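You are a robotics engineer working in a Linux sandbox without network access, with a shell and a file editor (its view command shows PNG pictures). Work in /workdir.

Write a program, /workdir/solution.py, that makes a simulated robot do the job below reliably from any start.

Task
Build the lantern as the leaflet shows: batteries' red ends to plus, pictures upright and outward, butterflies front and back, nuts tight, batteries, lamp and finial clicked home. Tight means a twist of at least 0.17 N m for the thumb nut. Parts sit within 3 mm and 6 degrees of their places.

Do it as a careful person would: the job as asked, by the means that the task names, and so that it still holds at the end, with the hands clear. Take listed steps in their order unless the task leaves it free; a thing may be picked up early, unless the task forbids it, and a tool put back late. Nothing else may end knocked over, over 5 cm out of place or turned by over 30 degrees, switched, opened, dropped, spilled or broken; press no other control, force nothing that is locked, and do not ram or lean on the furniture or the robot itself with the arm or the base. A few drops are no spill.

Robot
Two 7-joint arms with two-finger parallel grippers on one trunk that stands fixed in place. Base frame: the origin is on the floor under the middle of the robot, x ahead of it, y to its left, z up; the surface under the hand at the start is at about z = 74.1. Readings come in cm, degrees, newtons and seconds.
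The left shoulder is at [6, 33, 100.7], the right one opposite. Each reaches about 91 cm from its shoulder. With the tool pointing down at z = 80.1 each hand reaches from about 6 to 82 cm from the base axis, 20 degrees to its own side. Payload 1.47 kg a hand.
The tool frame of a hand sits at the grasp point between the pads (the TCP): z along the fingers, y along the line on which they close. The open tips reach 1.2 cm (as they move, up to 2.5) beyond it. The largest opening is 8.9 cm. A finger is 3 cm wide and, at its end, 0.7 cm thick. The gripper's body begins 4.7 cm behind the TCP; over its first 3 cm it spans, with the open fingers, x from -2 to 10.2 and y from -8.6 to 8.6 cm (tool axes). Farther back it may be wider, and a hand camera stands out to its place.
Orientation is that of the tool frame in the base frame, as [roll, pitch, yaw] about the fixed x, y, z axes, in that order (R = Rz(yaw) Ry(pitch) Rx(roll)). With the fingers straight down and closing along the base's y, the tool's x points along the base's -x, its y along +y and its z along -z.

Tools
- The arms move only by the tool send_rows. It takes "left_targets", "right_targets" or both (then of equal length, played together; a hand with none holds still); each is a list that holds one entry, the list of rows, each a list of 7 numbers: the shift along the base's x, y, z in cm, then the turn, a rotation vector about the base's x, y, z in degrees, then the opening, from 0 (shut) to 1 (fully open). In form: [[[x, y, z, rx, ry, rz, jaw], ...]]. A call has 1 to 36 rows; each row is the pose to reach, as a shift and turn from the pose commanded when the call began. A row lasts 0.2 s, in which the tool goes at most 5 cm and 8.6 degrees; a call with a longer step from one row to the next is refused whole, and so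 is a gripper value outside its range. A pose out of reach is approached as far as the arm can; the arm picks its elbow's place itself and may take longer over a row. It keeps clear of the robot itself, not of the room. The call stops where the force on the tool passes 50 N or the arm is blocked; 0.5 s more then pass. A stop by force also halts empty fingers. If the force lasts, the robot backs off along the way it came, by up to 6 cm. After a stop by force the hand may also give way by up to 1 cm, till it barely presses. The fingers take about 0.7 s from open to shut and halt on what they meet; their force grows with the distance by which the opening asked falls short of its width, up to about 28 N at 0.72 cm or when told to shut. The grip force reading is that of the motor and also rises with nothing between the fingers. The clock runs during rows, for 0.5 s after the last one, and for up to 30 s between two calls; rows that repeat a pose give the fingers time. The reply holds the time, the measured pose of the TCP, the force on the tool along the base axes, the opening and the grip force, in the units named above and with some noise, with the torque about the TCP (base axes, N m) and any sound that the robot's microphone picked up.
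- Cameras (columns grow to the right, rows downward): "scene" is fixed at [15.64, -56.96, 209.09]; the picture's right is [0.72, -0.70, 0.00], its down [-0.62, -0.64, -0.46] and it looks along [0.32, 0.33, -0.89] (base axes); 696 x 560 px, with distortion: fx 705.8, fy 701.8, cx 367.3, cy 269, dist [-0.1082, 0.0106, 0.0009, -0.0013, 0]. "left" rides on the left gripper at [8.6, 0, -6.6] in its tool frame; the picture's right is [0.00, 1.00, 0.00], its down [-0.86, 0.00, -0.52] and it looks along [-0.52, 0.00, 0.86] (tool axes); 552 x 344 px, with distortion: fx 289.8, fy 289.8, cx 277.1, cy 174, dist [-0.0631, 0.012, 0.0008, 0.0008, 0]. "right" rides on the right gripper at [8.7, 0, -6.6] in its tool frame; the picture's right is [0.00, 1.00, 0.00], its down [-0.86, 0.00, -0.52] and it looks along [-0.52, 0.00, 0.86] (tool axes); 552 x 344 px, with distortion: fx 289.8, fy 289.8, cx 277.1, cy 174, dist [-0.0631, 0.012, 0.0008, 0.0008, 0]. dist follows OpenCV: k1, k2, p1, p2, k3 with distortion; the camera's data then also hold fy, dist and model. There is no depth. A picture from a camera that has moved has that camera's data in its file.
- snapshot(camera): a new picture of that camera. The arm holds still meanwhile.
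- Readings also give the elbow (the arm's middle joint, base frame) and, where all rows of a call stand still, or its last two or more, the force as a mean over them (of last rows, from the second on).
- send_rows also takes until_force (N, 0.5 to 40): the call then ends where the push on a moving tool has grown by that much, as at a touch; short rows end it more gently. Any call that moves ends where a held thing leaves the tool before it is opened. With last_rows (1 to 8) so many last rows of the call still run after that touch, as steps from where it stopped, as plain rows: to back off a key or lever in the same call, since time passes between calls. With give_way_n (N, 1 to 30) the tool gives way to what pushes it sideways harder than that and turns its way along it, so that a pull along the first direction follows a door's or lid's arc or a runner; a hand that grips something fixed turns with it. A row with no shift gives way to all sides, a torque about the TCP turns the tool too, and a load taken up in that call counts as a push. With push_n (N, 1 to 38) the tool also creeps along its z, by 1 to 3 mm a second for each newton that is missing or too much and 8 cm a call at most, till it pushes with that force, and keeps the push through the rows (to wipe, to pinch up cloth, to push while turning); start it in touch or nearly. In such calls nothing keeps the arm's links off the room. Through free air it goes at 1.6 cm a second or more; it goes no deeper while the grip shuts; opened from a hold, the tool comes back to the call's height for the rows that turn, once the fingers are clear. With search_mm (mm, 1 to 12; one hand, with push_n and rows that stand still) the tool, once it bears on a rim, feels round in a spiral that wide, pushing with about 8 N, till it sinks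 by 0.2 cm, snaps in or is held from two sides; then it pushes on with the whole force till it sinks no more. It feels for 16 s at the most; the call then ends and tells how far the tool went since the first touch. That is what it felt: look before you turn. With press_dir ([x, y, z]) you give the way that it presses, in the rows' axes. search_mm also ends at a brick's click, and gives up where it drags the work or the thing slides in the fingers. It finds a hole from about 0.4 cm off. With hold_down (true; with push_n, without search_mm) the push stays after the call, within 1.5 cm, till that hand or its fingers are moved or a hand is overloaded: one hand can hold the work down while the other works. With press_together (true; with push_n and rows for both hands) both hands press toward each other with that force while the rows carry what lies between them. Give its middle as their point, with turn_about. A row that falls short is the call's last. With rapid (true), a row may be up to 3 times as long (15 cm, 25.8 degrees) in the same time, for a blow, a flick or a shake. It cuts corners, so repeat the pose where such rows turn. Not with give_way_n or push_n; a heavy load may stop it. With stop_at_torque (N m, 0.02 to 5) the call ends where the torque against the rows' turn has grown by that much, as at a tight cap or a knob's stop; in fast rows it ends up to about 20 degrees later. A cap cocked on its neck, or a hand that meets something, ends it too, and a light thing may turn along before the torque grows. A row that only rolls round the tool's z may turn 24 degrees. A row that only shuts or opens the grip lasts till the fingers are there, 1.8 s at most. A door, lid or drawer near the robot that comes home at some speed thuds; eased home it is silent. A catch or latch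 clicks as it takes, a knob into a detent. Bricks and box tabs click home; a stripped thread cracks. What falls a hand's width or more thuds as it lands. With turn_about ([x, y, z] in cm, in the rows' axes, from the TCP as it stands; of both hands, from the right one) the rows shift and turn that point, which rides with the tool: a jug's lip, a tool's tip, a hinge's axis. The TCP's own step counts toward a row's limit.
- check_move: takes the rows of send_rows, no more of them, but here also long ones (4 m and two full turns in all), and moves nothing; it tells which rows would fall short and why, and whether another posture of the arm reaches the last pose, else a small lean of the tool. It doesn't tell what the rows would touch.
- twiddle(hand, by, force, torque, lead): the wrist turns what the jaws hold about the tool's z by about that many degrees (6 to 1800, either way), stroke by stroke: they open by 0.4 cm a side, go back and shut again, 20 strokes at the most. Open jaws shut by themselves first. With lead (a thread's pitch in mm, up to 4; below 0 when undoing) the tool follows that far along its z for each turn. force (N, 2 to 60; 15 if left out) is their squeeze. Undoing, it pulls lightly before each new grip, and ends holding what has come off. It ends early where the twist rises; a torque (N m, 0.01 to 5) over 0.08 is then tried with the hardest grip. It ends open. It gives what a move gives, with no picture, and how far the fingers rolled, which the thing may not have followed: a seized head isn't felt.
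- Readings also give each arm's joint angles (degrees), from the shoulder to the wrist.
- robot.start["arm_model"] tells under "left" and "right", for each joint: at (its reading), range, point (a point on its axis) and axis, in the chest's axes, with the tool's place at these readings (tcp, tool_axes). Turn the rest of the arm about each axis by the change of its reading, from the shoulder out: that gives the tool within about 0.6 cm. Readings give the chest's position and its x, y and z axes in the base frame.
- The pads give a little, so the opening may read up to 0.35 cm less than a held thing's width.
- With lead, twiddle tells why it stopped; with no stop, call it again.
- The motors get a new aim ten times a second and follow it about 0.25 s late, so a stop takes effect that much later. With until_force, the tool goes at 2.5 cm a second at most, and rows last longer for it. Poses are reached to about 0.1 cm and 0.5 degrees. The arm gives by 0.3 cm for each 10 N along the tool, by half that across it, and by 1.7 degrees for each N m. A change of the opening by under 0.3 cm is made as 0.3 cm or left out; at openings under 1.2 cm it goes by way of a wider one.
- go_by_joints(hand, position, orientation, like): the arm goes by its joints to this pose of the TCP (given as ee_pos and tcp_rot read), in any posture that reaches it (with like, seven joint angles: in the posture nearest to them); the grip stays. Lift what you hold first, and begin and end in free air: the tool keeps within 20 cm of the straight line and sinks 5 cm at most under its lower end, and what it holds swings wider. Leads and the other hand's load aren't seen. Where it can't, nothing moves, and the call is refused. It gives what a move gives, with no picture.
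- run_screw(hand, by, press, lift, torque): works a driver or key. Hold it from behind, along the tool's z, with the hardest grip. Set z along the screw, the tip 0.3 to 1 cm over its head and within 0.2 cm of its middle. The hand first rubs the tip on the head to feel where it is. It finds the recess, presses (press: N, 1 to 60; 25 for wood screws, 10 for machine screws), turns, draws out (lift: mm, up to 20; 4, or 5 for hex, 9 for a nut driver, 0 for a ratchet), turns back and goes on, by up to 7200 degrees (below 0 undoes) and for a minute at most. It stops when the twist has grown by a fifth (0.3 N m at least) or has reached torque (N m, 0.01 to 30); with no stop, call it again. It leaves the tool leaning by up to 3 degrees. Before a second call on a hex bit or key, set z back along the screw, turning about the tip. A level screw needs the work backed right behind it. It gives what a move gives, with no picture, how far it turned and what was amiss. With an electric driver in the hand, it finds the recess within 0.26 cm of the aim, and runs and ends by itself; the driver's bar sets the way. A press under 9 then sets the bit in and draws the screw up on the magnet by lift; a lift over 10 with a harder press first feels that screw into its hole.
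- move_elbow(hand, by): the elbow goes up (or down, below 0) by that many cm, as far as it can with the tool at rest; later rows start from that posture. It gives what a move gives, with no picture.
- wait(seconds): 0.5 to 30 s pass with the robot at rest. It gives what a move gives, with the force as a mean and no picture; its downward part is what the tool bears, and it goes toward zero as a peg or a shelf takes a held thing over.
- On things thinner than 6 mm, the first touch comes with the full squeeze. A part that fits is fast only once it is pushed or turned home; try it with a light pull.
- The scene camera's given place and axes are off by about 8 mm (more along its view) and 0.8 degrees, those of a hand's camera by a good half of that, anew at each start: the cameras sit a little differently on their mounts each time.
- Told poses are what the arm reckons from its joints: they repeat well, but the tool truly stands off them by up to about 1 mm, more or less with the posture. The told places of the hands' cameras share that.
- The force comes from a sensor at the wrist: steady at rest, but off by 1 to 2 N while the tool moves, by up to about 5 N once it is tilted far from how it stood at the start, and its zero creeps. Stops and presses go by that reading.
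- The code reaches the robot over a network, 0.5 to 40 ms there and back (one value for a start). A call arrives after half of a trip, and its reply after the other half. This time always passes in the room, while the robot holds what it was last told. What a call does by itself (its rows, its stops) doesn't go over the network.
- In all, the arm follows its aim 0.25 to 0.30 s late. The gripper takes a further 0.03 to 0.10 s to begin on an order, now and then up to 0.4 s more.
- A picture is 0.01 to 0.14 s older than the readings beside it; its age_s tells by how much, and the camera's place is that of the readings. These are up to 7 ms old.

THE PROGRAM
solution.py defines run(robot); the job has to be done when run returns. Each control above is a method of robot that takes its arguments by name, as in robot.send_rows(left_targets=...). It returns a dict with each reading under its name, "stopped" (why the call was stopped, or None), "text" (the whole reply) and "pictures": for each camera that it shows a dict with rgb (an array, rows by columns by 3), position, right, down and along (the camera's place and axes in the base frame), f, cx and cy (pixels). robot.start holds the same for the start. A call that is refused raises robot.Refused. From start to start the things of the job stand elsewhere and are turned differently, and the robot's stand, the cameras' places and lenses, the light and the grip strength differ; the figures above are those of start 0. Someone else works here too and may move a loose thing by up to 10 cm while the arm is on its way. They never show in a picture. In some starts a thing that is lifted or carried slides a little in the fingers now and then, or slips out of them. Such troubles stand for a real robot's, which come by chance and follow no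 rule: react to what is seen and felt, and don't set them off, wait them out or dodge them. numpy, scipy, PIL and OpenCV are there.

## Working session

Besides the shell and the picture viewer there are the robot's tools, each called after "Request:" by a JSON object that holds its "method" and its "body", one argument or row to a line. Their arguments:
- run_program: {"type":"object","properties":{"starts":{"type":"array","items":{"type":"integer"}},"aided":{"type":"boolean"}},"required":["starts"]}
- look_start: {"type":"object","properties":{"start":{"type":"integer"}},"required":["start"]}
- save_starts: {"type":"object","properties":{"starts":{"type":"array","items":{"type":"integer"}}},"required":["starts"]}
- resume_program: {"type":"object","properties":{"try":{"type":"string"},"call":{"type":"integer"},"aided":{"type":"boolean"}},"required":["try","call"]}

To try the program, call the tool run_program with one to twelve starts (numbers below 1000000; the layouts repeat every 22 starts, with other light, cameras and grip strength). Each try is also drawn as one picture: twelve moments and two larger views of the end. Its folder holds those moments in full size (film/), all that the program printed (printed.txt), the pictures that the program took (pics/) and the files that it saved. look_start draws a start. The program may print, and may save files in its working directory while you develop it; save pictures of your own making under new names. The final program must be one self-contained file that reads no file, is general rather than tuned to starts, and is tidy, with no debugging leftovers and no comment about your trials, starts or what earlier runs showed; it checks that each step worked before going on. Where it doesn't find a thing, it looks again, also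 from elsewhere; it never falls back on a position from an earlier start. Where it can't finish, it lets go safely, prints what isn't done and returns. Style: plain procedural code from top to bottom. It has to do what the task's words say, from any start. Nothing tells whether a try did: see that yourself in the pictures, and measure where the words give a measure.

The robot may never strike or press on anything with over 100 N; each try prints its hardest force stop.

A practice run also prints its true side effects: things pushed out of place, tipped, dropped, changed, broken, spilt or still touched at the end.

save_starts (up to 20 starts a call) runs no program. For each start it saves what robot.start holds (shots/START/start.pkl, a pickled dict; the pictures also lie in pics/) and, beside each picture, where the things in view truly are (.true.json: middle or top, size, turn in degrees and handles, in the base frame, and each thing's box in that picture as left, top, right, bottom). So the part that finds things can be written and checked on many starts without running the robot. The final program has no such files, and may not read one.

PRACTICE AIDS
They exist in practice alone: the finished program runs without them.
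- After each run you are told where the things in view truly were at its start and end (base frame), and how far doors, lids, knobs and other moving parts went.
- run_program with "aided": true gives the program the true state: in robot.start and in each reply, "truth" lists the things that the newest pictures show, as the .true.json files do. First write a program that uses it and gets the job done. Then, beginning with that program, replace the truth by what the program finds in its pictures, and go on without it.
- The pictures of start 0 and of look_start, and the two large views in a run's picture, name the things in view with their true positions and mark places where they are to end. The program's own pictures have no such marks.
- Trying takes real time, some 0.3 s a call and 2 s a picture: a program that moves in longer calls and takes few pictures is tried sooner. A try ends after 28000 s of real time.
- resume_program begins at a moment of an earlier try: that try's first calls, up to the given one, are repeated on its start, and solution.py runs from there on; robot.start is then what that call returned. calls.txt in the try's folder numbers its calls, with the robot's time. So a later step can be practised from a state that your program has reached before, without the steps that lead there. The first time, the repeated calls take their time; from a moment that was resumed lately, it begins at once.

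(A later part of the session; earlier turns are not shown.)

Request:
{"method": "run_program", "body": {
  "starts": [76,77,78,79,80,81,82,83,84,85,86,87],
  "aided": true
}}

```text
start 76: the program ran to its end; ended at 1404 s after 827 calls; force stops 0; side effects: none; picture: runs/025_start76/film.png
truly, at the start (base frame, cm): lantern base middle [52.1, 1.0, 81.0], turned 123.0 degrees; amber shade middle [70.1, -13.9, 77.2], turned -104.0 degrees; grooved post middle [64.0, 28.9, 79.2], turned -77.0 degrees; grooved post middle [57.8, 31.7, 79.2], turned -103.0 degrees; grooved post middle [54.6, 27.3, 79.2], turned -70.0 degrees; grooved post middle [48.6, 38.1, 79.2], turned -37.0 degrees; butterfly panel middle [74.9, 15.9, 79.6], turned -66.0 degrees; tulip panel middle [70.7, 25.6, 79.6], turned -66.0 degrees; butterfly panel middle [76.7, 28.2, 79.6], turned -66.0 degrees; tulip panel middle [81.0, 18.5, 79.6], turned -66.0 degrees; top frame middle [83.4, -3.3, 75.1], turned -75.0 degrees; lantern roof middle [74.9, -34.1, 77.1], turned 81.0 degrees; battery middle [43.4, 13.2, 75.3], turned -40.0 degrees; battery middle [75.1, 5.8, 75.3], turned 156.0 degrees; lamp unit middle [52.7, -16.6, 77.0], turned 1.0 degrees; thumb nut middle [64.9, -16.8, 75.3], turned -68.0 degrees
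truly, at the end (base frame, cm): lantern base middle [42.0, 0.0, 81.0], turned 90.0 degrees; amber shade middle [42.1, -0.1, 81.3], turned 144.0 degrees; grooved post middle [37.4, 4.6, 80.6], turned 179.0 degrees; grooved post middle [37.4, -4.5, 80.6], turned 90.0 degrees; grooved post middle [46.6, -4.7, 80.6], turned 180.0 degrees; grooved post middle [46.7, 4.6, 80.6], turned 0.0 degrees; butterfly panel middle [46.7, -0.1, 80.8], turned 90.0 degrees; tulip panel middle [42.1, 4.7, 80.8], turned 179.0 degrees; butterfly panel middle [43.2, 18.8, 74.8], turned 45.0 degrees; tulip panel middle [81.1, 18.7, 79.6], turned -65.0 degrees; top frame middle [83.4, -3.4, 75.1], turned -75.0 degrees; lantern roof middle [74.9, -34.1, 77.1], turned 81.0 degrees; lamp unit middle [42.0, 0.0, 78.8], turned -90.0 degrees; thumb nut middle [64.9, -16.8, 75.3], turned -68.0 degrees; thumb nut middle [62.6, -22.7, 75.3], turned -52.0 degrees; thumb nut middle [80.1, -16.0, 75.3], turned -94.0 degrees
Trying again, as the hand was stopped on its way across.
Trying again, as the hand was stopped on its way across.
Trying again, as the hand was stopped on its way across.
Trying again, as the hand was stopped on its way across.
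Trying again, as the butterfly slipped out.
Trying again, as the fingers missed the butterfly.
Trying again, as no free way was found.
Trying again, as no free way was found.
Trying again, as no free way was found.
Trying again, as no free way was found.
Trying again, as the fingers missed the butterfly.
Trying again, as no free way was found.
Trying again, as no free way was found.
Giving up, as no free way was found. Not built in: butterfly, tulip, frame, nut, nut, nut, nut, roof, finial.

start 77: the program ran to its end; ended at 1683 s after 779 calls; force stops 0; side effects: none; picture: runs/025_start77/film.png
truly, at the start (base frame, cm): lantern base middle [58.6, -5.8, 80.4], turned -96.0 degrees; amber shade middle [57.0, -28.8, 76.6], turned -102.0 degrees; grooved post middle [49.4, 12.9, 78.6], turned -100.0 degrees; grooved post middle [58.2, 20.1, 78.6], turned -100.0 degrees; grooved post middle [67.6, 23.0, 78.6], turned -69.0 degrees; grooved post middle [55.8, 28.2, 78.6], turned -81.0 degrees; butterfly panel middle [70.6, 4.2, 79.0], turned -102.0 degrees; tulip panel middle [72.8, 14.6, 79.0], turned -102.0 degrees; butterfly panel middle [79.3, 13.2, 79.0], turned -102.0 degrees; tulip panel middle [77.0, 2.8, 79.0], turned -102.0 degrees; top frame middle [73.8, -15.0, 74.5], turned -83.0 degrees; lantern roof middle [67.4, -39.9, 76.6], turned -82.0 degrees; battery middle [76.8, 30.7, 74.7], turned -138.0 degrees; battery middle [62.9, 20.4, 74.7], turned -92.0 degrees; lamp unit middle [38.1, -8.7, 76.4], turned -110.0 degrees; thumb nut middle [54.8, -23.7, 74.7], turned 138.0 degrees
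truly, at the end (base frame, cm): lantern base middle [31.7, 9.7, 80.4], turned -90.0 degrees; amber shade middle [31.7, 9.8, 80.7], turned -120.0 degrees; grooved post middle [27.1, 5.2, 80.0], turned -90.0 degrees; grooved post middle [27.1, 14.4, 80.0], turned 90.0 degrees; grooved post middle [36.3, 14.3, 80.0], turned -90.0 degrees; grooved post middle [36.3, 5.1, 80.0], turned 91.0 degrees; butterfly panel middle [27.0, 9.8, 80.2], turned -90.0 degrees; tulip panel middle [31.7, 5.0, 80.2], turned -1.0 degrees; butterfly panel middle [36.4, 9.8, 80.2], turned 90.0 degrees; tulip panel middle [31.8, 14.4, 80.2], turned 180.0 degrees; top frame middle [31.7, 9.8, 85.1], turned 179.0 degrees; lantern roof middle [67.4, -39.9, 76.6], turned -82.0 degrees; lamp unit middle [31.7, 9.7, 78.2], turned -91.0 degrees; thumb nut middle [27.2, 14.3, 86.3], turned 59.0 degrees; thumb nut middle [36.3, 5.1, 86.3], turned -84.0 degrees; thumb nut middle [27.1, 5.1, 86.3], turned -93.0 degrees
Trying again, as the shade has moved.
Trying again, as the hand was stopped on its way across.
Trying again, as the hand was stopped on its way across.
Trying again, as the nut does not sit in its place.
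Trying again, as the nut does not sit in its place.
Trying again, as the nut does not sit in its place.
Trying again, as the nut does not sit in its place.
Trying again, as the nut does not sit in its place.
Trying again, as the nut does not sit in its place.
Trying again, as the nut does not sit in its place.
Trying again, as the nut does not sit in its place.
Trying again, as the nut does not sit in its place.
Giving up, as the nut does not sit in its place. Not built in: nut, nut, roof, finial.

start 78: the program ran to its end; ended at 1208 s after 578 calls; force stops 0; side effects: none; picture: runs/025_start78/film.png
truly, at the start (base frame, cm): lantern base middle [48.5, -26.1, 79.8], turned 59.0 degrees; amber shade middle [61.2, -46.2, 76.0], turned -32.0 degrees; grooved post middle [68.0, 1.7, 78.0], turned -87.0 degrees; grooved post middle [57.3, 6.0, 78.0], turned -84.0 degrees; grooved post middle [62.4, 4.6, 78.0], turned -109.0 degrees; grooved post middle [69.5, 15.2, 78.0], turned -124.0 degrees; butterfly panel middle [77.7, -13.4, 78.3], turned -100.0 degrees; tulip panel middle [79.6, -2.9, 78.3], turned -100.0 degrees; butterfly panel middle [86.1, -4.1, 78.3], turned -100.0 degrees; tulip panel middle [84.2, -14.5, 78.3], turned -100.0 degrees; top frame middle [77.5, -35.6, 73.9], turned -112.0 degrees; lantern roof middle [71.9, -48.5, 75.9], turned 86.0 degrees; battery middle [71.3, -23.4, 74.1], turned 4.0 degrees; battery middle [71.8, -16.6, 74.1], turned 120.0 degrees; lamp unit middle [60.0, -55.8, 75.8], turned -150.0 degrees; thumb nut middle [60.7, -30.7, 74.1], turned -71.0 degrees
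truly, at the end (base frame, cm): lantern base middle [40.6, -0.2, 79.8], turned 45.0 degrees; amber shade middle [40.6, -0.2, 80.1], turned 176.0 degrees; grooved post middle [40.7, 6.3, 79.4], turned 137.0 degrees; grooved post middle [40.5, -6.7, 79.4], turned -45.0 degrees; grooved post middle [47.1, -0.3, 79.4], turned 45.0 degrees; grooved post middle [34.1, -0.1, 79.4], turned 44.0 degrees; butterfly panel middle [43.8, -3.5, 79.5], turned 44.0 degrees; tulip panel middle [43.9, 3.1, 79.5], turned 134.0 degrees; butterfly panel middle [36.6, 5.7, 77.6], turned -130.0 degrees; tulip panel middle [84.2, -14.5, 78.3], turned -100.0 degrees; top frame middle [77.5, -35.6, 73.9], turned -112.0 degrees; lantern roof middle [71.9, -48.5, 75.9], turned 86.0 degrees; lamp unit middle [40.6, -0.2, 77.6], turned -135.0 degrees; thumb nut middle [60.7, -30.7, 74.1], turned -71.0 degrees; thumb nut middle [59.9, -39.2, 74.1], turned -77.0 degrees; thumb nut middle [46.4, -40.0, 74.1], turned -72.0 degrees
Trying again, as the butterfly does not sit in its place.
Trying again, as the butterfly cannot be reached.
Trying again, as the butterfly cannot be reached.
Trying again, as the butterfly cannot be reached.
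Trying again, as the butterfly cannot be reached.
Trying again, as the butterfly cannot be reached.
Trying again, as the butterfly cannot be reached.
Trying again, as the butterfly cannot be reached.
Trying again, as the butterfly cannot be reached.
Trying again, as the butterfly cannot be reached.
Giving up, as the butterfly cannot be reached. Not built in: butterfly, tulip, frame, nut, nut, nut, nut, roof, finial.

start 79: the program ran to its end; ended at 1488 s after 656 calls; force stops 0; side effects: none; picture: runs/025_start79/film.png
truly, at the start (base frame, cm): lantern base middle [61.1, -5.6, 80.7], turned 1.0 degrees; amber shade middle [50.0, -8.7, 76.9], turned -44.0 degrees; grooved post middle [66.0, 14.4, 78.9], turned -82.0 degrees; grooved post middle [53.1, 13.2, 78.9], turned -123.0 degrees; grooved post middle [61.7, 15.8, 78.9], turned -57.0 degrees; grooved post middle [53.1, 22.7, 78.9], turned -54.0 degrees; butterfly panel middle [72.0, -4.6, 79.2], turned -89.0 degrees; tulip panel middle [71.8, 6.0, 79.2], turned -89.0 degrees; butterfly panel middle [78.4, 6.1, 79.2], turned -89.0 degrees; tulip panel middle [78.6, -4.5, 79.2], turned -89.0 degrees; top frame middle [76.3, -20.4, 74.8], turned -77.0 degrees; lantern roof middle [79.7, -35.2, 76.8], turned -86.0 degrees; battery middle [66.3, 21.9, 75.0], turned 21.0 degrees; battery middle [56.6, -21.7, 75.0], turned 146.0 degrees; lamp unit middle [44.2, 4.9, 76.7], turned 161.0 degrees; thumb nut middle [48.8, -22.1, 75.0], turned 144.0 degrees
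truly, at the end (base frame, cm): lantern base middle [37.6, -14.1, 80.7], turned 0.0 degrees; amber shade middle [37.6, -14.1, 81.0], turned -117.0 degrees; grooved post middle [32.9, -9.5, 80.3], turned 1.0 degrees; grooved post middle [33.0, -18.7, 80.3], turned -90.0 degrees; grooved post middle [42.2, -9.5, 80.3], turned 90.0 degrees; grooved post middle [42.2, -18.7, 80.3], turned 91.0 degrees; butterfly panel middle [37.6, -18.8, 80.4], turned 0.0 degrees; tulip panel middle [42.3, -14.1, 80.4], turned 90.0 degrees; butterfly panel middle [37.6, -9.4, 80.4], turned -180.0 degrees; top frame middle [37.6, -14.1, 85.4], turned -90.0 degrees; lantern roof middle [37.6, -14.0, 87.8], turned -88.0 degrees; lamp unit middle [37.6, -14.1, 78.5], turned 1.0 degrees; thumb nut middle [32.9, -9.5, 86.6], turned -135.0 degrees; thumb nut middle [33.0, -18.7, 86.6], turned 67.0 degrees; thumb nut middle [42.2, -18.6, 86.6], turned -25.0 degrees; crystal finial middle [37.6, -14.0, 91.1], turned 79.0 degrees
Trying again, as the nut slipped out.
The lantern is built.

start 80: the program ran to its end; ended at 1366 s after 570 calls; force stops 0; side effects: none; picture: runs/025_start80/film.png
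truly, at the start (base frame, cm): lantern base middle [52.7, -3.2, 79.5], turned 104.0 degrees; amber shade middle [63.3, -38.6, 75.7], turned 136.0 degrees; grooved post middle [53.6, 20.6, 77.7], turned -79.0 degrees; grooved post middle [51.8, 28.4, 77.7], turned -119.0 degrees; grooved post middle [64.4, 26.2, 77.7], turned -56.0 degrees; grooved post middle [60.1, 29.6, 77.7], turned -81.0 degrees; butterfly panel middle [71.3, 5.3, 78.0], turned -76.0 degrees; tulip panel middle [68.7, 15.5, 78.0], turned -76.0 degrees; butterfly panel middle [75.1, 17.2, 78.0], turned -76.0 degrees; tulip panel middle [77.7, 6.9, 78.0], turned -76.0 degrees; top frame middle [69.6, -12.9, 73.6], turned -100.0 degrees; lantern roof middle [76.1, -41.3, 75.6], turned 108.0 degrees; battery middle [49.8, -17.5, 73.8], turned 35.0 degrees; battery middle [62.7, 35.6, 73.8], turned -116.0 degrees; lamp unit middle [36.1, -21.7, 75.5], turned -135.0 degrees; thumb nut middle [66.6, -24.8, 73.8], turned -88.0 degrees
truly, at the end (base frame, cm): lantern base middle [52.5, -3.2, 79.5], turned 105.0 degrees; amber shade middle [52.5, -3.2, 79.8], turned -56.0 degrees; grooved post middle [58.2, -6.5, 79.1], turned -166.0 degrees; grooved post middle [55.8, 2.4, 79.1], turned 105.0 degrees; grooved post middle [49.3, -8.9, 79.1], turned 107.0 degrees; grooved post middle [46.9, 0.0, 79.1], turned 14.0 degrees; butterfly panel middle [57.1, -2.0, 79.2], turned 105.0 degrees; tulip panel middle [51.4, 1.3, 79.2], turned -166.0 degrees; butterfly panel middle [48.0, -4.4, 79.2], turned -75.0 degrees; top frame middle [52.6, -3.3, 84.2], turned -165.0 degrees; lantern roof middle [52.6, -3.2, 86.6], turned -146.0 degrees; lamp unit middle [52.5, -3.2, 77.3], turned -75.0 degrees; thumb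 nut middle [49.3, -8.9, 85.4], turned 40.0 degrees; thumb nut middle [58.2, -6.5, 85.4], turned -115.0 degrees; thumb nut middle [55.8, 2.4, 85.4], turned -21.0 degrees; thumb nut middle [46.9, 0.0, 85.4], turned -94.0 degrees
The lantern is built.

start 81: the program ran to its end; ended at 1534 s after 665 calls; force stops 0; side effects: none; picture: runs/025_start81/film.png
truly, at the start (base frame, cm): lantern base middle [59.2, 1.1, 81.3], turned -97.0 degrees; amber shade middle [47.0, 3.0, 77.5], turned 99.0 degrees; grooved post middle [43.9, 21.5, 79.5], turned -106.0 degrees; grooved post middle [49.2, 30.3, 79.5], turned -64.0 degrees; grooved post middle [56.5, 31.8, 79.5], turned -127.0 degrees; grooved post middle [57.6, 23.3, 79.5], turned -96.0 degrees; butterfly panel middle [70.9, 6.1, 79.8], turned -93.0 degrees; tulip panel middle [71.5, 16.7, 79.8], turned -93.0 degrees; butterfly panel middle [78.1, 16.3, 79.8], turned -93.0 degrees; tulip panel middle [77.5, 5.7, 79.8], turned -93.0 degrees; top frame middle [71.4, -17.7, 75.4], turned -2.0 degrees; lantern roof middle [70.2, -30.5, 77.4], turned -68.0 degrees; battery middle [76.3, 29.9, 75.6], turned 154.0 degrees; battery middle [65.5, 17.2, 75.6], turned 150.0 degrees; lamp unit middle [41.4, -12.6, 77.3], turned 127.0 degrees; thumb nut middle [57.4, -11.5, 75.6], turned -82.0 degrees
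truly, at the end (base frame, cm): lantern base middle [33.3, -0.5, 81.3], turned -94.0 degrees; amber shade middle [33.2, -0.5, 81.6], turned 61.0 degrees; grooved post middle [29.0, 4.4, 80.9], turned -4.0 degrees; grooved post middle [28.4, -4.8, 80.9], turned -4.0 degrees; grooved post middle [38.2, 3.8, 80.9], turned -94.0 degrees; grooved post middle [37.6, -5.4, 80.9], turned -93.0 degrees; butterfly panel middle [28.6, -0.1, 81.0], turned -94.0 degrees; tulip panel middle [32.9, -5.1, 81.0], turned -4.0 degrees; butterfly panel middle [37.9, -0.8, 81.0], turned 86.0 degrees; tulip panel middle [33.6, 4.2, 81.0], turned 176.0 degrees; top frame middle [33.3, -0.5, 86.0], turned -94.0 degrees; lamp unit middle [33.3, -0.5, 79.1], turned -94.0 degrees; thumb nut middle [28.4, -4.8, 87.2], turned -57.0 degrees; thumb nut middle [29.0, 4.4, 87.2], turned 58.0 degrees; crystal finial middle [33.3, -0.5, 91.7], turned 152.0 degrees; resin pen middle [61.4, 46.6, 76.8], turned -93.0 degrees
Trying again, as the battery was not seen between the fingers.
Trying again, as the shade has moved.
The lantern is built.

start 82: the program ran to its end; ended at 1740 s after 795 calls; force stops 0; side effects: none; picture: runs/025_start82/film.png
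truly, at the start (base frame, cm): lantern base middle [59.0, -13.6, 79.4], turned -90.0 degrees; amber shade middle [38.4, -36.5, 75.6], turned 103.0 degrees; grooved post middle [58.0, 12.1, 77.6], turned -122.0 degrees; grooved post middle [50.3, 10.4, 77.6], turned -110.0 degrees; grooved post middle [52.6, 18.4, 77.6], turned -79.0 degrees; grooved post middle [72.9, 23.7, 77.6], turned -56.0 degrees; butterfly panel middle [69.1, -4.3, 78.0], turned -89.0 degrees; tulip panel middle [68.9, 6.3, 78.0], turned -89.0 degrees; butterfly panel middle [75.5, 6.4, 78.0], turned -89.0 degrees; tulip panel middle [75.7, -4.2, 78.0], turned -89.0 degrees; top frame middle [70.6, -27.8, 73.5], turned -87.0 degrees; lantern roof middle [70.2, -52.2, 75.6], turned -17.0 degrees; battery middle [73.1, 15.8, 73.7], turned -34.0 degrees; battery middle [81.8, 14.1, 73.7], turned 22.0 degrees; lamp unit middle [41.2, -5.8, 75.4], turned -4.0 degrees; thumb nut middle [53.4, -29.5, 73.7], turned -62.0 degrees
truly, at the end (base frame, cm): lantern base middle [32.1, 11.6, 79.4], turned -94.0 degrees; amber shade middle [32.2, 11.7, 79.7], turned 82.0 degrees; grooved post middle [36.4, 6.8, 79.0], turned 176.0 degrees; grooved post middle [27.9, 16.6, 79.0], turned -4.0 degrees; grooved post middle [27.2, 7.4, 79.0], turned 86.0 degrees; grooved post middle [37.1, 15.9, 79.0], turned -4.0 degrees; butterfly panel middle [27.5, 12.0, 79.2], turned -94.0 degrees; tulip panel middle [31.8, 7.0, 79.2], turned -4.0 degrees; butterfly panel middle [36.8, 11.4, 79.2], turned 86.0 degrees; top frame middle [32.1, 11.7, 84.1], turned 176.0 degrees; lamp unit middle [32.1, 11.6, 77.2], turned -94.0 degrees; thumb nut middle [36.4, 6.7, 85.3], turned -28.0 degrees; resin pen middle [57.0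, 39.8, 74.9], turned -87.0 degrees; resin pen middle [56.8, 44.8, 74.9], turned -87.0 degrees; resin pen middle [57.3, 35.1, 74.9], turned -87.0 degrees; pen rest middle [57.4, 39.9, 73.9], turned -87.0 degrees
Trying again, as the shade has moved.
Trying again, as the hand was stopped on its way across.
Trying again, as the arm could not swing across.
The lantern is built.

start 83: the program ran to its end; ended at 1478 s after 639 calls; force stops 0; side effects: none; picture: runs/025_start83/film.png
truly, at the start (base frame, cm): lantern base middle [59.2, -0.8, 80.8], turned -111.0 degrees; amber shade middle [53.7, -46.9, 77.0], turned 55.0 degrees; grooved post middle [62.9, 18.3, 79.0], turned -82.0 degrees; grooved post middle [54.2, 24.6, 79.0], turned -65.0 degrees; grooved post middle [57.5, 19.5, 79.0], turned -69.0 degrees; grooved post middle [66.4, 30.2, 79.0], turned -61.0 degrees; butterfly panel middle [72.2, 2.3, 79.3], turned -101.0 degrees; tulip panel middle [74.2, 12.7, 79.3], turned -101.0 degrees; butterfly panel middle [80.7, 11.5, 79.3], turned -101.0 degrees; tulip panel middle [78.7, 1.1, 79.3], turned -101.0 degrees; top frame middle [73.0, -19.5, 74.9], turned -97.0 degrees; lantern roof middle [68.7, -35.4, 76.9], turned -58.0 degrees; battery middle [40.3, -3.9, 75.1], turned 101.0 degrees; battery middle [71.4, -8.9, 75.1], turned -14.0 degrees; lamp unit middle [44.8, -30.7, 76.8], turned 98.0 degrees; thumb nut middle [54.5, -18.2, 75.1], turned 64.0 degrees
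truly, at the end (base frame, cm): lantern base middle [43.9, 9.7, 80.8], turned -93.0 degrees; amber shade middle [43.8, 9.7, 81.1], turned 88.0 degrees; grooved post middle [48.3, 4.9, 80.4], turned -93.0 degrees; grooved post middle [39.5, 14.5, 80.4], turned -92.0 degrees; grooved post middle [39.0, 5.3, 80.4], turned -3.0 degrees; grooved post middle [48.6, 14.1, 80.4], turned -93.0 degrees; butterfly panel middle [39.2, 9.9, 80.5], turned -93.0 degrees; tulip panel middle [43.6, 5.0, 80.5], turned -3.0 degrees; butterfly panel middle [48.6, 9.5, 80.5], turned 88.0 degrees; tulip panel middle [44.1, 14.4, 80.5], turned 177.0 degrees; top frame middle [43.9, 9.8, 85.5], turned -3.0 degrees; lamp unit middle [43.9, 9.7, 78.6], turned -93.0 degrees; resin pen middle [66.3, 42.9, 76.3], turned -97.0 degrees; resin pen middle [66.9, 47.6, 76.3], turned -97.0 degrees; pen rest middle [67.2, 47.7, 75.3], turned -97.0 degrees
Trying again, as the shade has moved.
Trying again, as the nut slipped out.
The lantern is built.

start 84: the program ran to its end; ended at 1430 s after 591 calls; force stops 0; side effects: none; picture: runs/025_start84/film.png
truly, at the start (base frame, cm): lantern base middle [49.7, 1.3, 80.5], turned 84.0 degrees; amber shade middle [47.7, -18.3, 76.7], turned 0.0 degrees; grooved post middle [59.6, 22.2, 78.7], turned -134.0 degrees; grooved post middle [44.6, 16.3, 78.7], turned -61.0 degrees; grooved post middle [65.9, 24.6, 78.7], turned -98.0 degrees; grooved post middle [70.3, 32.0, 78.7], turned -116.0 degrees; butterfly panel middle [67.0, 4.3, 79.0], turned -82.0 degrees; tulip panel middle [65.5, 14.8, 79.0], turned -82.0 degrees; butterfly panel middle [72.1, 15.7, 79.0], turned -82.0 degrees; tulip panel middle [73.5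, 5.2, 79.0], turned -82.0 degrees; top frame middle [64.9, -15.7, 74.6], turned 173.0 degrees; lantern roof middle [67.8, -43.0, 76.6], turned -51.0 degrees; battery middle [65.0, -4.8, 74.8], turned 17.0 degrees; battery middle [59.9, 15.5, 74.8], turned -61.0 degrees; lamp unit middle [40.0, -19.5, 76.5], turned -12.0 degrees; thumb nut middle [48.0, -9.1, 74.8], turned -80.0 degrees
truly, at the end (base frame, cm): lantern base middle [49.7, 1.0, 80.5], turned 81.0 degrees; amber shade middle [49.7, 1.0, 80.8], turned 82.0 degrees; grooved post middle [54.9, 4.9, 80.1], turned 81.0 degrees; grooved post middle [53.6, -4.3, 80.1], turned -100.0 degrees; grooved post middle [45.9, 6.3, 80.1], turned 80.0 degrees; grooved post middle [44.5, -2.9, 80.1], turned -99.0 degrees; butterfly panel middle [54.4, 0.4, 80.2], turned 82.0 degrees; tulip panel middle [50.4, 5.6, 80.2], turned 172.0 degrees; butterfly panel middle [45.1, 1.7, 80.2], turned -98.0 degrees; tulip panel middle [49.1, -3.6, 80.2], turned -9.0 degrees; top frame middle [49.8, 1.1, 85.2], turned -9.0 degrees; lantern roof middle [49.9, 1.1, 87.6], turned 27.0 degrees; lamp unit middle [49.7, 1.0, 78.3], turned -99.0 degrees; thumb nut middle [44.5, -2.8, 86.4], turned -4.0 degrees; thumb nut middle [45.9, 6.3, 86.4], turned 90.0 degrees; thumb nut middle [53.6, -4.2, 86.4], turned -3.0 degrees
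The lantern is built.

start 85: the program ran to its end; ended at 2338 s after 1043 calls; force stops 0; side effects: none; picture: runs/025_start85/film.png
truly, at the start (base frame, cm): lantern base middle [52.7, -4.0, 80.7], turned 92.0 degrees; amber shade middle [47.8, -17.9, 76.9], turned -50.0 degrees; grooved post middle [66.1, 11.1, 78.9], turned -85.0 degrees; grooved post middle [51.1, 21.2, 78.9], turned -104.0 degrees; grooved post middle [59.9, 27.0, 78.9], turned -94.0 degrees; grooved post middle [67.3, 35.9, 78.9], turned -54.0 degrees; butterfly panel middle [71.7, 5.5, 79.2], turned -96.0 degrees; tulip panel middle [72.7, 16.1, 79.2], turned -96.0 degrees; butterfly panel middle [79.3, 15.4, 79.2], turned -96.0 degrees; tulip panel middle [78.3, 4.9, 79.2], turned -96.0 degrees; top frame middle [69.6, -18.2, 74.8], turned -93.0 degrees; lantern roof middle [57.5, -42.6, 76.8], turned 62.0 degrees; battery middle [71.0, -7.3, 75.0], turned 3.0 degrees; battery middle [66.1, 22.9, 75.0], turned -6.0 degrees; lamp unit middle [37.6, 6.3, 76.7], turned 88.0 degrees; thumb nut middle [54.6, -18.5, 75.0], turned -96.0 degrees
truly, at the end (base frame, cm): lantern base middle [26.5, -18.4, 80.7], turned -24.0 degrees; grooved post middle [32.6, -16.1, 80.3], turned -114.0 degrees; grooved post middle [24.2, -12.3, 80.3], turned -114.0 degrees; butterfly panel middle [28.4, -14.2, 80.4], turned 156.0 degrees; top frame middle [26.5, -18.4, 85.4], turned -114.0 degrees; lantern roof middle [57.5, -42.6, 76.8], turned 62.0 degrees; thumb nut middle [28.8, -24.5, 86.6], turned 42.0 degrees; crystal finial middle [68.7, -28.1, 75.9], turned -81.0 degrees; resin pen middle [65.9, 44.4, 76.2], turned -97.0 degrees; resin pen middle [66.5, 49.2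, 76.2], turned -97.0 degrees; pen rest middle [66.8, 49.2, 75.2], turned -97.0 degrees
Trying again, as the hand was stopped on its way up.
Trying again, as the hand was stopped on its way up.
Trying again, as the hand was stopped on its way up.
Trying again, as the nut came off its rod.
Trying again, as the lantern was not seen in its place.
Trying again, as the nut was not seen in its place.
Trying again, as the nut was not seen in the fingers.
Trying again, as the nut was not seen in its place.
Trying again, as the lantern was not seen in its place.
Trying again, as the hand was stopped on its way across.
Trying again, as the hand was stopped on its way across.
Giving up, as the nut was not found. Not built in: nut, roof, finial.

start 86: the program ran to its end; ended at 1475 s after 615 calls; force stops 0; side effects: none; picture: runs/025_start86/film.png
truly, at the start (base frame, cm): lantern base middle [55.2, -8.8, 80.3], turned 9.0 degrees; amber shade middle [63.0, -34.0, 76.5], turned -90.0 degrees; grooved post middle [61.8, 18.5, 78.5], turned -104.0 degrees; grooved post middle [55.5, 16.9, 78.5], turned -110.0 degrees; grooved post middle [58.4, 23.8, 78.5], turned -122.0 degrees; grooved post middle [70.3, 16.0, 78.5], turned -115.0 degrees; butterfly panel middle [70.3, -3.6, 78.8], turned -87.0 degrees; tulip panel middle [69.7, 7.0, 78.8], turned -87.0 degrees; butterfly panel middle [76.3, 7.4, 78.8], turned -87.0 degrees; tulip panel middle [76.9, -3.2, 78.8], turned -87.0 degrees; top frame middle [73.4, -21.8, 74.4], turned -97.0 degrees; lantern roof middle [62.1, -44.5, 76.4], turned -120.0 degrees; battery middle [75.0, 30.7, 74.6], turned -120.0 degrees; battery middle [48.6, 11.3, 74.6], turned -154.0 degrees; lamp unit middle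 [54.3, -31.7, 76.3], turned 159.0 degrees; thumb nut middle [51.5, -23.3, 74.6], turned -84.0 degrees
truly, at the end (base frame, cm): lantern base middle [55.2, -9.0, 80.3], turned 8.0 degrees; amber shade middle [55.3, -9.0, 80.6], turned -7.0 degrees; grooved post middle [59.2, -3.7, 79.9], turned -82.0 degrees; grooved post middle [51.3, -14.2, 79.9], turned 8.0 degrees; grooved post middle [60.4, -12.9, 79.9], turned 9.0 degrees; grooved post middle [50.1, -5.1, 79.9], turned -82.0 degrees; butterfly panel middle [55.9, -13.6, 80.0], turned 8.0 degrees; tulip panel middle [59.9, -8.3, 80.0], turned 97.0 degrees; butterfly panel middle [54.7, -4.3, 80.0], turned -172.0 degrees; tulip panel middle [50.6, -9.6, 80.0], turned -82.0 degrees; top frame middle [55.2, -8.9, 85.0], turned 98.0 degrees; lantern roof middle [62.1, -44.5, 76.4], turned -120.0 degrees; lamp unit middle [55.2, -9.0, 78.1], turned -172.0 degrees; thumb nut middle [60.4, -12.9, 86.2], turned -80.0 degrees; thumb nut middle [51.3, -14.1, 86.2], turned -112.0 degrees; thumb nut middle [59.1, -3.8, 86.2], turned 132.0 degrees
Trying again, as the hand was stopped on its way up.
Trying again, as the nut does not sit in its place.
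Trying again, as the nut does not sit in its place.
Trying again, as the nut does not sit in its place.
Trying again, as the nut does not sit in its place.
Trying again, as the nut does not sit in its place.
Trying again, as the nut does not sit in its place.
Trying again, as the nut does not sit in its place.
Trying again, as the nut does not sit in its place.
Trying again, as the nut does not sit in its place.
Giving up, as the nut does not sit in its place. Not built in: nut, nut, roof, finial.

start 87: the program ran to its end; ended at 1504 s after 639 calls; force stops 0; side effects: none; picture: runs/025_start87/film.png
truly, at the start (base frame, cm): lantern base middle [60.0, -3.3, 80.3], turned 92.0 degrees; amber shade middle [38.3, -26.3, 76.5], turned 39.0 degrees; grooved post middle [60.5, 20.3, 78.5], turned -89.0 degrees; grooved post middle [49.9, 25.7, 78.5], turned -60.0 degrees; grooved post middle [60.8, 28.0, 78.5], turned -74.0 degrees; grooved post middle [63.2, 33.5, 78.5], turned -91.0 degrees; butterfly panel middle [70.6, 14.8, 78.9], turned -119.0 degrees; tulip panel middle [75.7, 24.1, 78.9], turned -119.0 degrees; butterfly panel middle [81.5, 21.0, 78.9], turned -119.0 degrees; tulip panel middle [76.4, 11.7, 78.9], turned -119.0 degrees; top frame middle [74.6, -16.1, 74.4], turned -92.0 degrees; lantern roof middle [72.4, -35.6, 76.5], turned -129.0 degrees; battery middle [43.6, -11.7, 74.6], turned -171.0 degrees; battery middle [76.6, 35.6, 74.6], turned 148.0 degrees; lamp unit middle [43.7, 0.6, 76.3], turned -156.0 degrees; thumb nut middle [55.3, -22.6, 74.6], turned -146.0 degrees
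truly, at the end (base frame, cm): lantern base middle [40.1, 15.9, 80.3], turned 88.0 degrees; amber shade middle [40.1, 15.9, 80.6], turned 76.0 degrees; grooved post middle [44.9, 20.3, 79.9], turned 88.0 degrees; butterfly panel middle [44.8, 15.7, 80.1], turned 88.0 degrees; tulip panel middle [40.3, 20.6, 80.1], turned 178.0 degrees; top frame middle [40.0, 15.8, 85.0], turned 177.0 degrees; lantern roof middle [40.1, 15.9, 87.4], turned -37.0 degrees; lamp unit middle [40.1, 15.9, 78.1], turned -92.0 degrees; thumb nut middle [44.8, 20.3, 86.2], turned -35.0 degrees; thumb nut middle [44.5, 11.1, 86.2], turned 147.0 degrees; thumb nut middle [35.6, 20.7, 86.2], turned -126.0 degrees; thumb nut middle [35.3, 11.5, 86.2], turned -119.0 degrees; crystal finial middle [40.1, 15.9, 90.8], turned 176.0 degrees; resin pen middle [62.2, 45.4, 75.8], turned -92.0 degrees; resin pen middle [62.4, 50.2, 75.8], turned -92.0 degrees; pen rest middle [62.7, 50.3, 74.8], turned -92.0 degrees
The lantern is built.
```

```bash
cd /workdir; ls; ls src dev; cat dev/p.sh; wc -l src/*.py
```

```text
__pycache__
dev
pics
runs
shots
solution.py
src
src_ctx3
start0
view
dev:
cal0.pkl
cal22.pkl
casepics.pkl
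cases.pkl
cases.py
colours.pkl
data.py
drops.py
e.py
ed.py
find0.pkl
find1.pkl
g_base.py
g_parts.py
g_rack.py
lay.py
mk.sh
mont.py
moves.py
off.py
old_shapes.py
p.sh
panelposes.pkl
sheet.py
stats.py
t.py
t_cal.py
t_cases.py
t_col.py
t_find.py
t_find2.py
t_find3.py
t_fing.py
t_ik.py
t_lant.py
t_plan.py
truth22.pkl
v.py
vis0.py
wrap.py
x_drop.py
x_fast.py
x_nut.py
xlib.py

src:
10_basics.py
20_shapes.py
25_kinds.py
30_vision.py
35_find.py
40_plan.py
45_arm.py
50_look.py
55_handle.py
60_job.py
#!/bin/bash
# dev/p.sh RUN [from [to]] : compact print; notes + calls with options/stops/sounds
awk -v a=${2:-0} -v b=${3:-99999} '{ if (match($0,/^ *[.#][0-9]+/)) { s=substr($0,RSTART,RLENGTH); gsub(/[ .#]/,"",s); n=s+0 } if (n>=a && n<=b) print }' $(ls /workdir/runs/$1*/trace.txt /workdir/runs/$1*/printed.txt 2>/dev/null | tail -1) | grep -E "${PAT:-^[^ ]|^  [^ ]|heard|stopped|push_n|twid|reach}" | sed -E 's/stopped in row ([0-9]+) \((left|right) hand\): the force on the tool changed.*/STOP/; s/; the commanded pose.*//; s/-0\.0( |\])/0\1/g; s/([ \[])0\.0( |\])/\10\2/g' | cut -c1-${W:-220}
  150 src/10_basics.py
  195 src/20_shapes.py
   66 src/25_kinds.py
  161 src/30_vision.py
  166 src/35_find.py
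  216 src/40_plan.py
  171 src/45_arm.py
  211 src/50_look.py
  127 src/55_handle.py
  258 src/60_job.py
 1721 total
```

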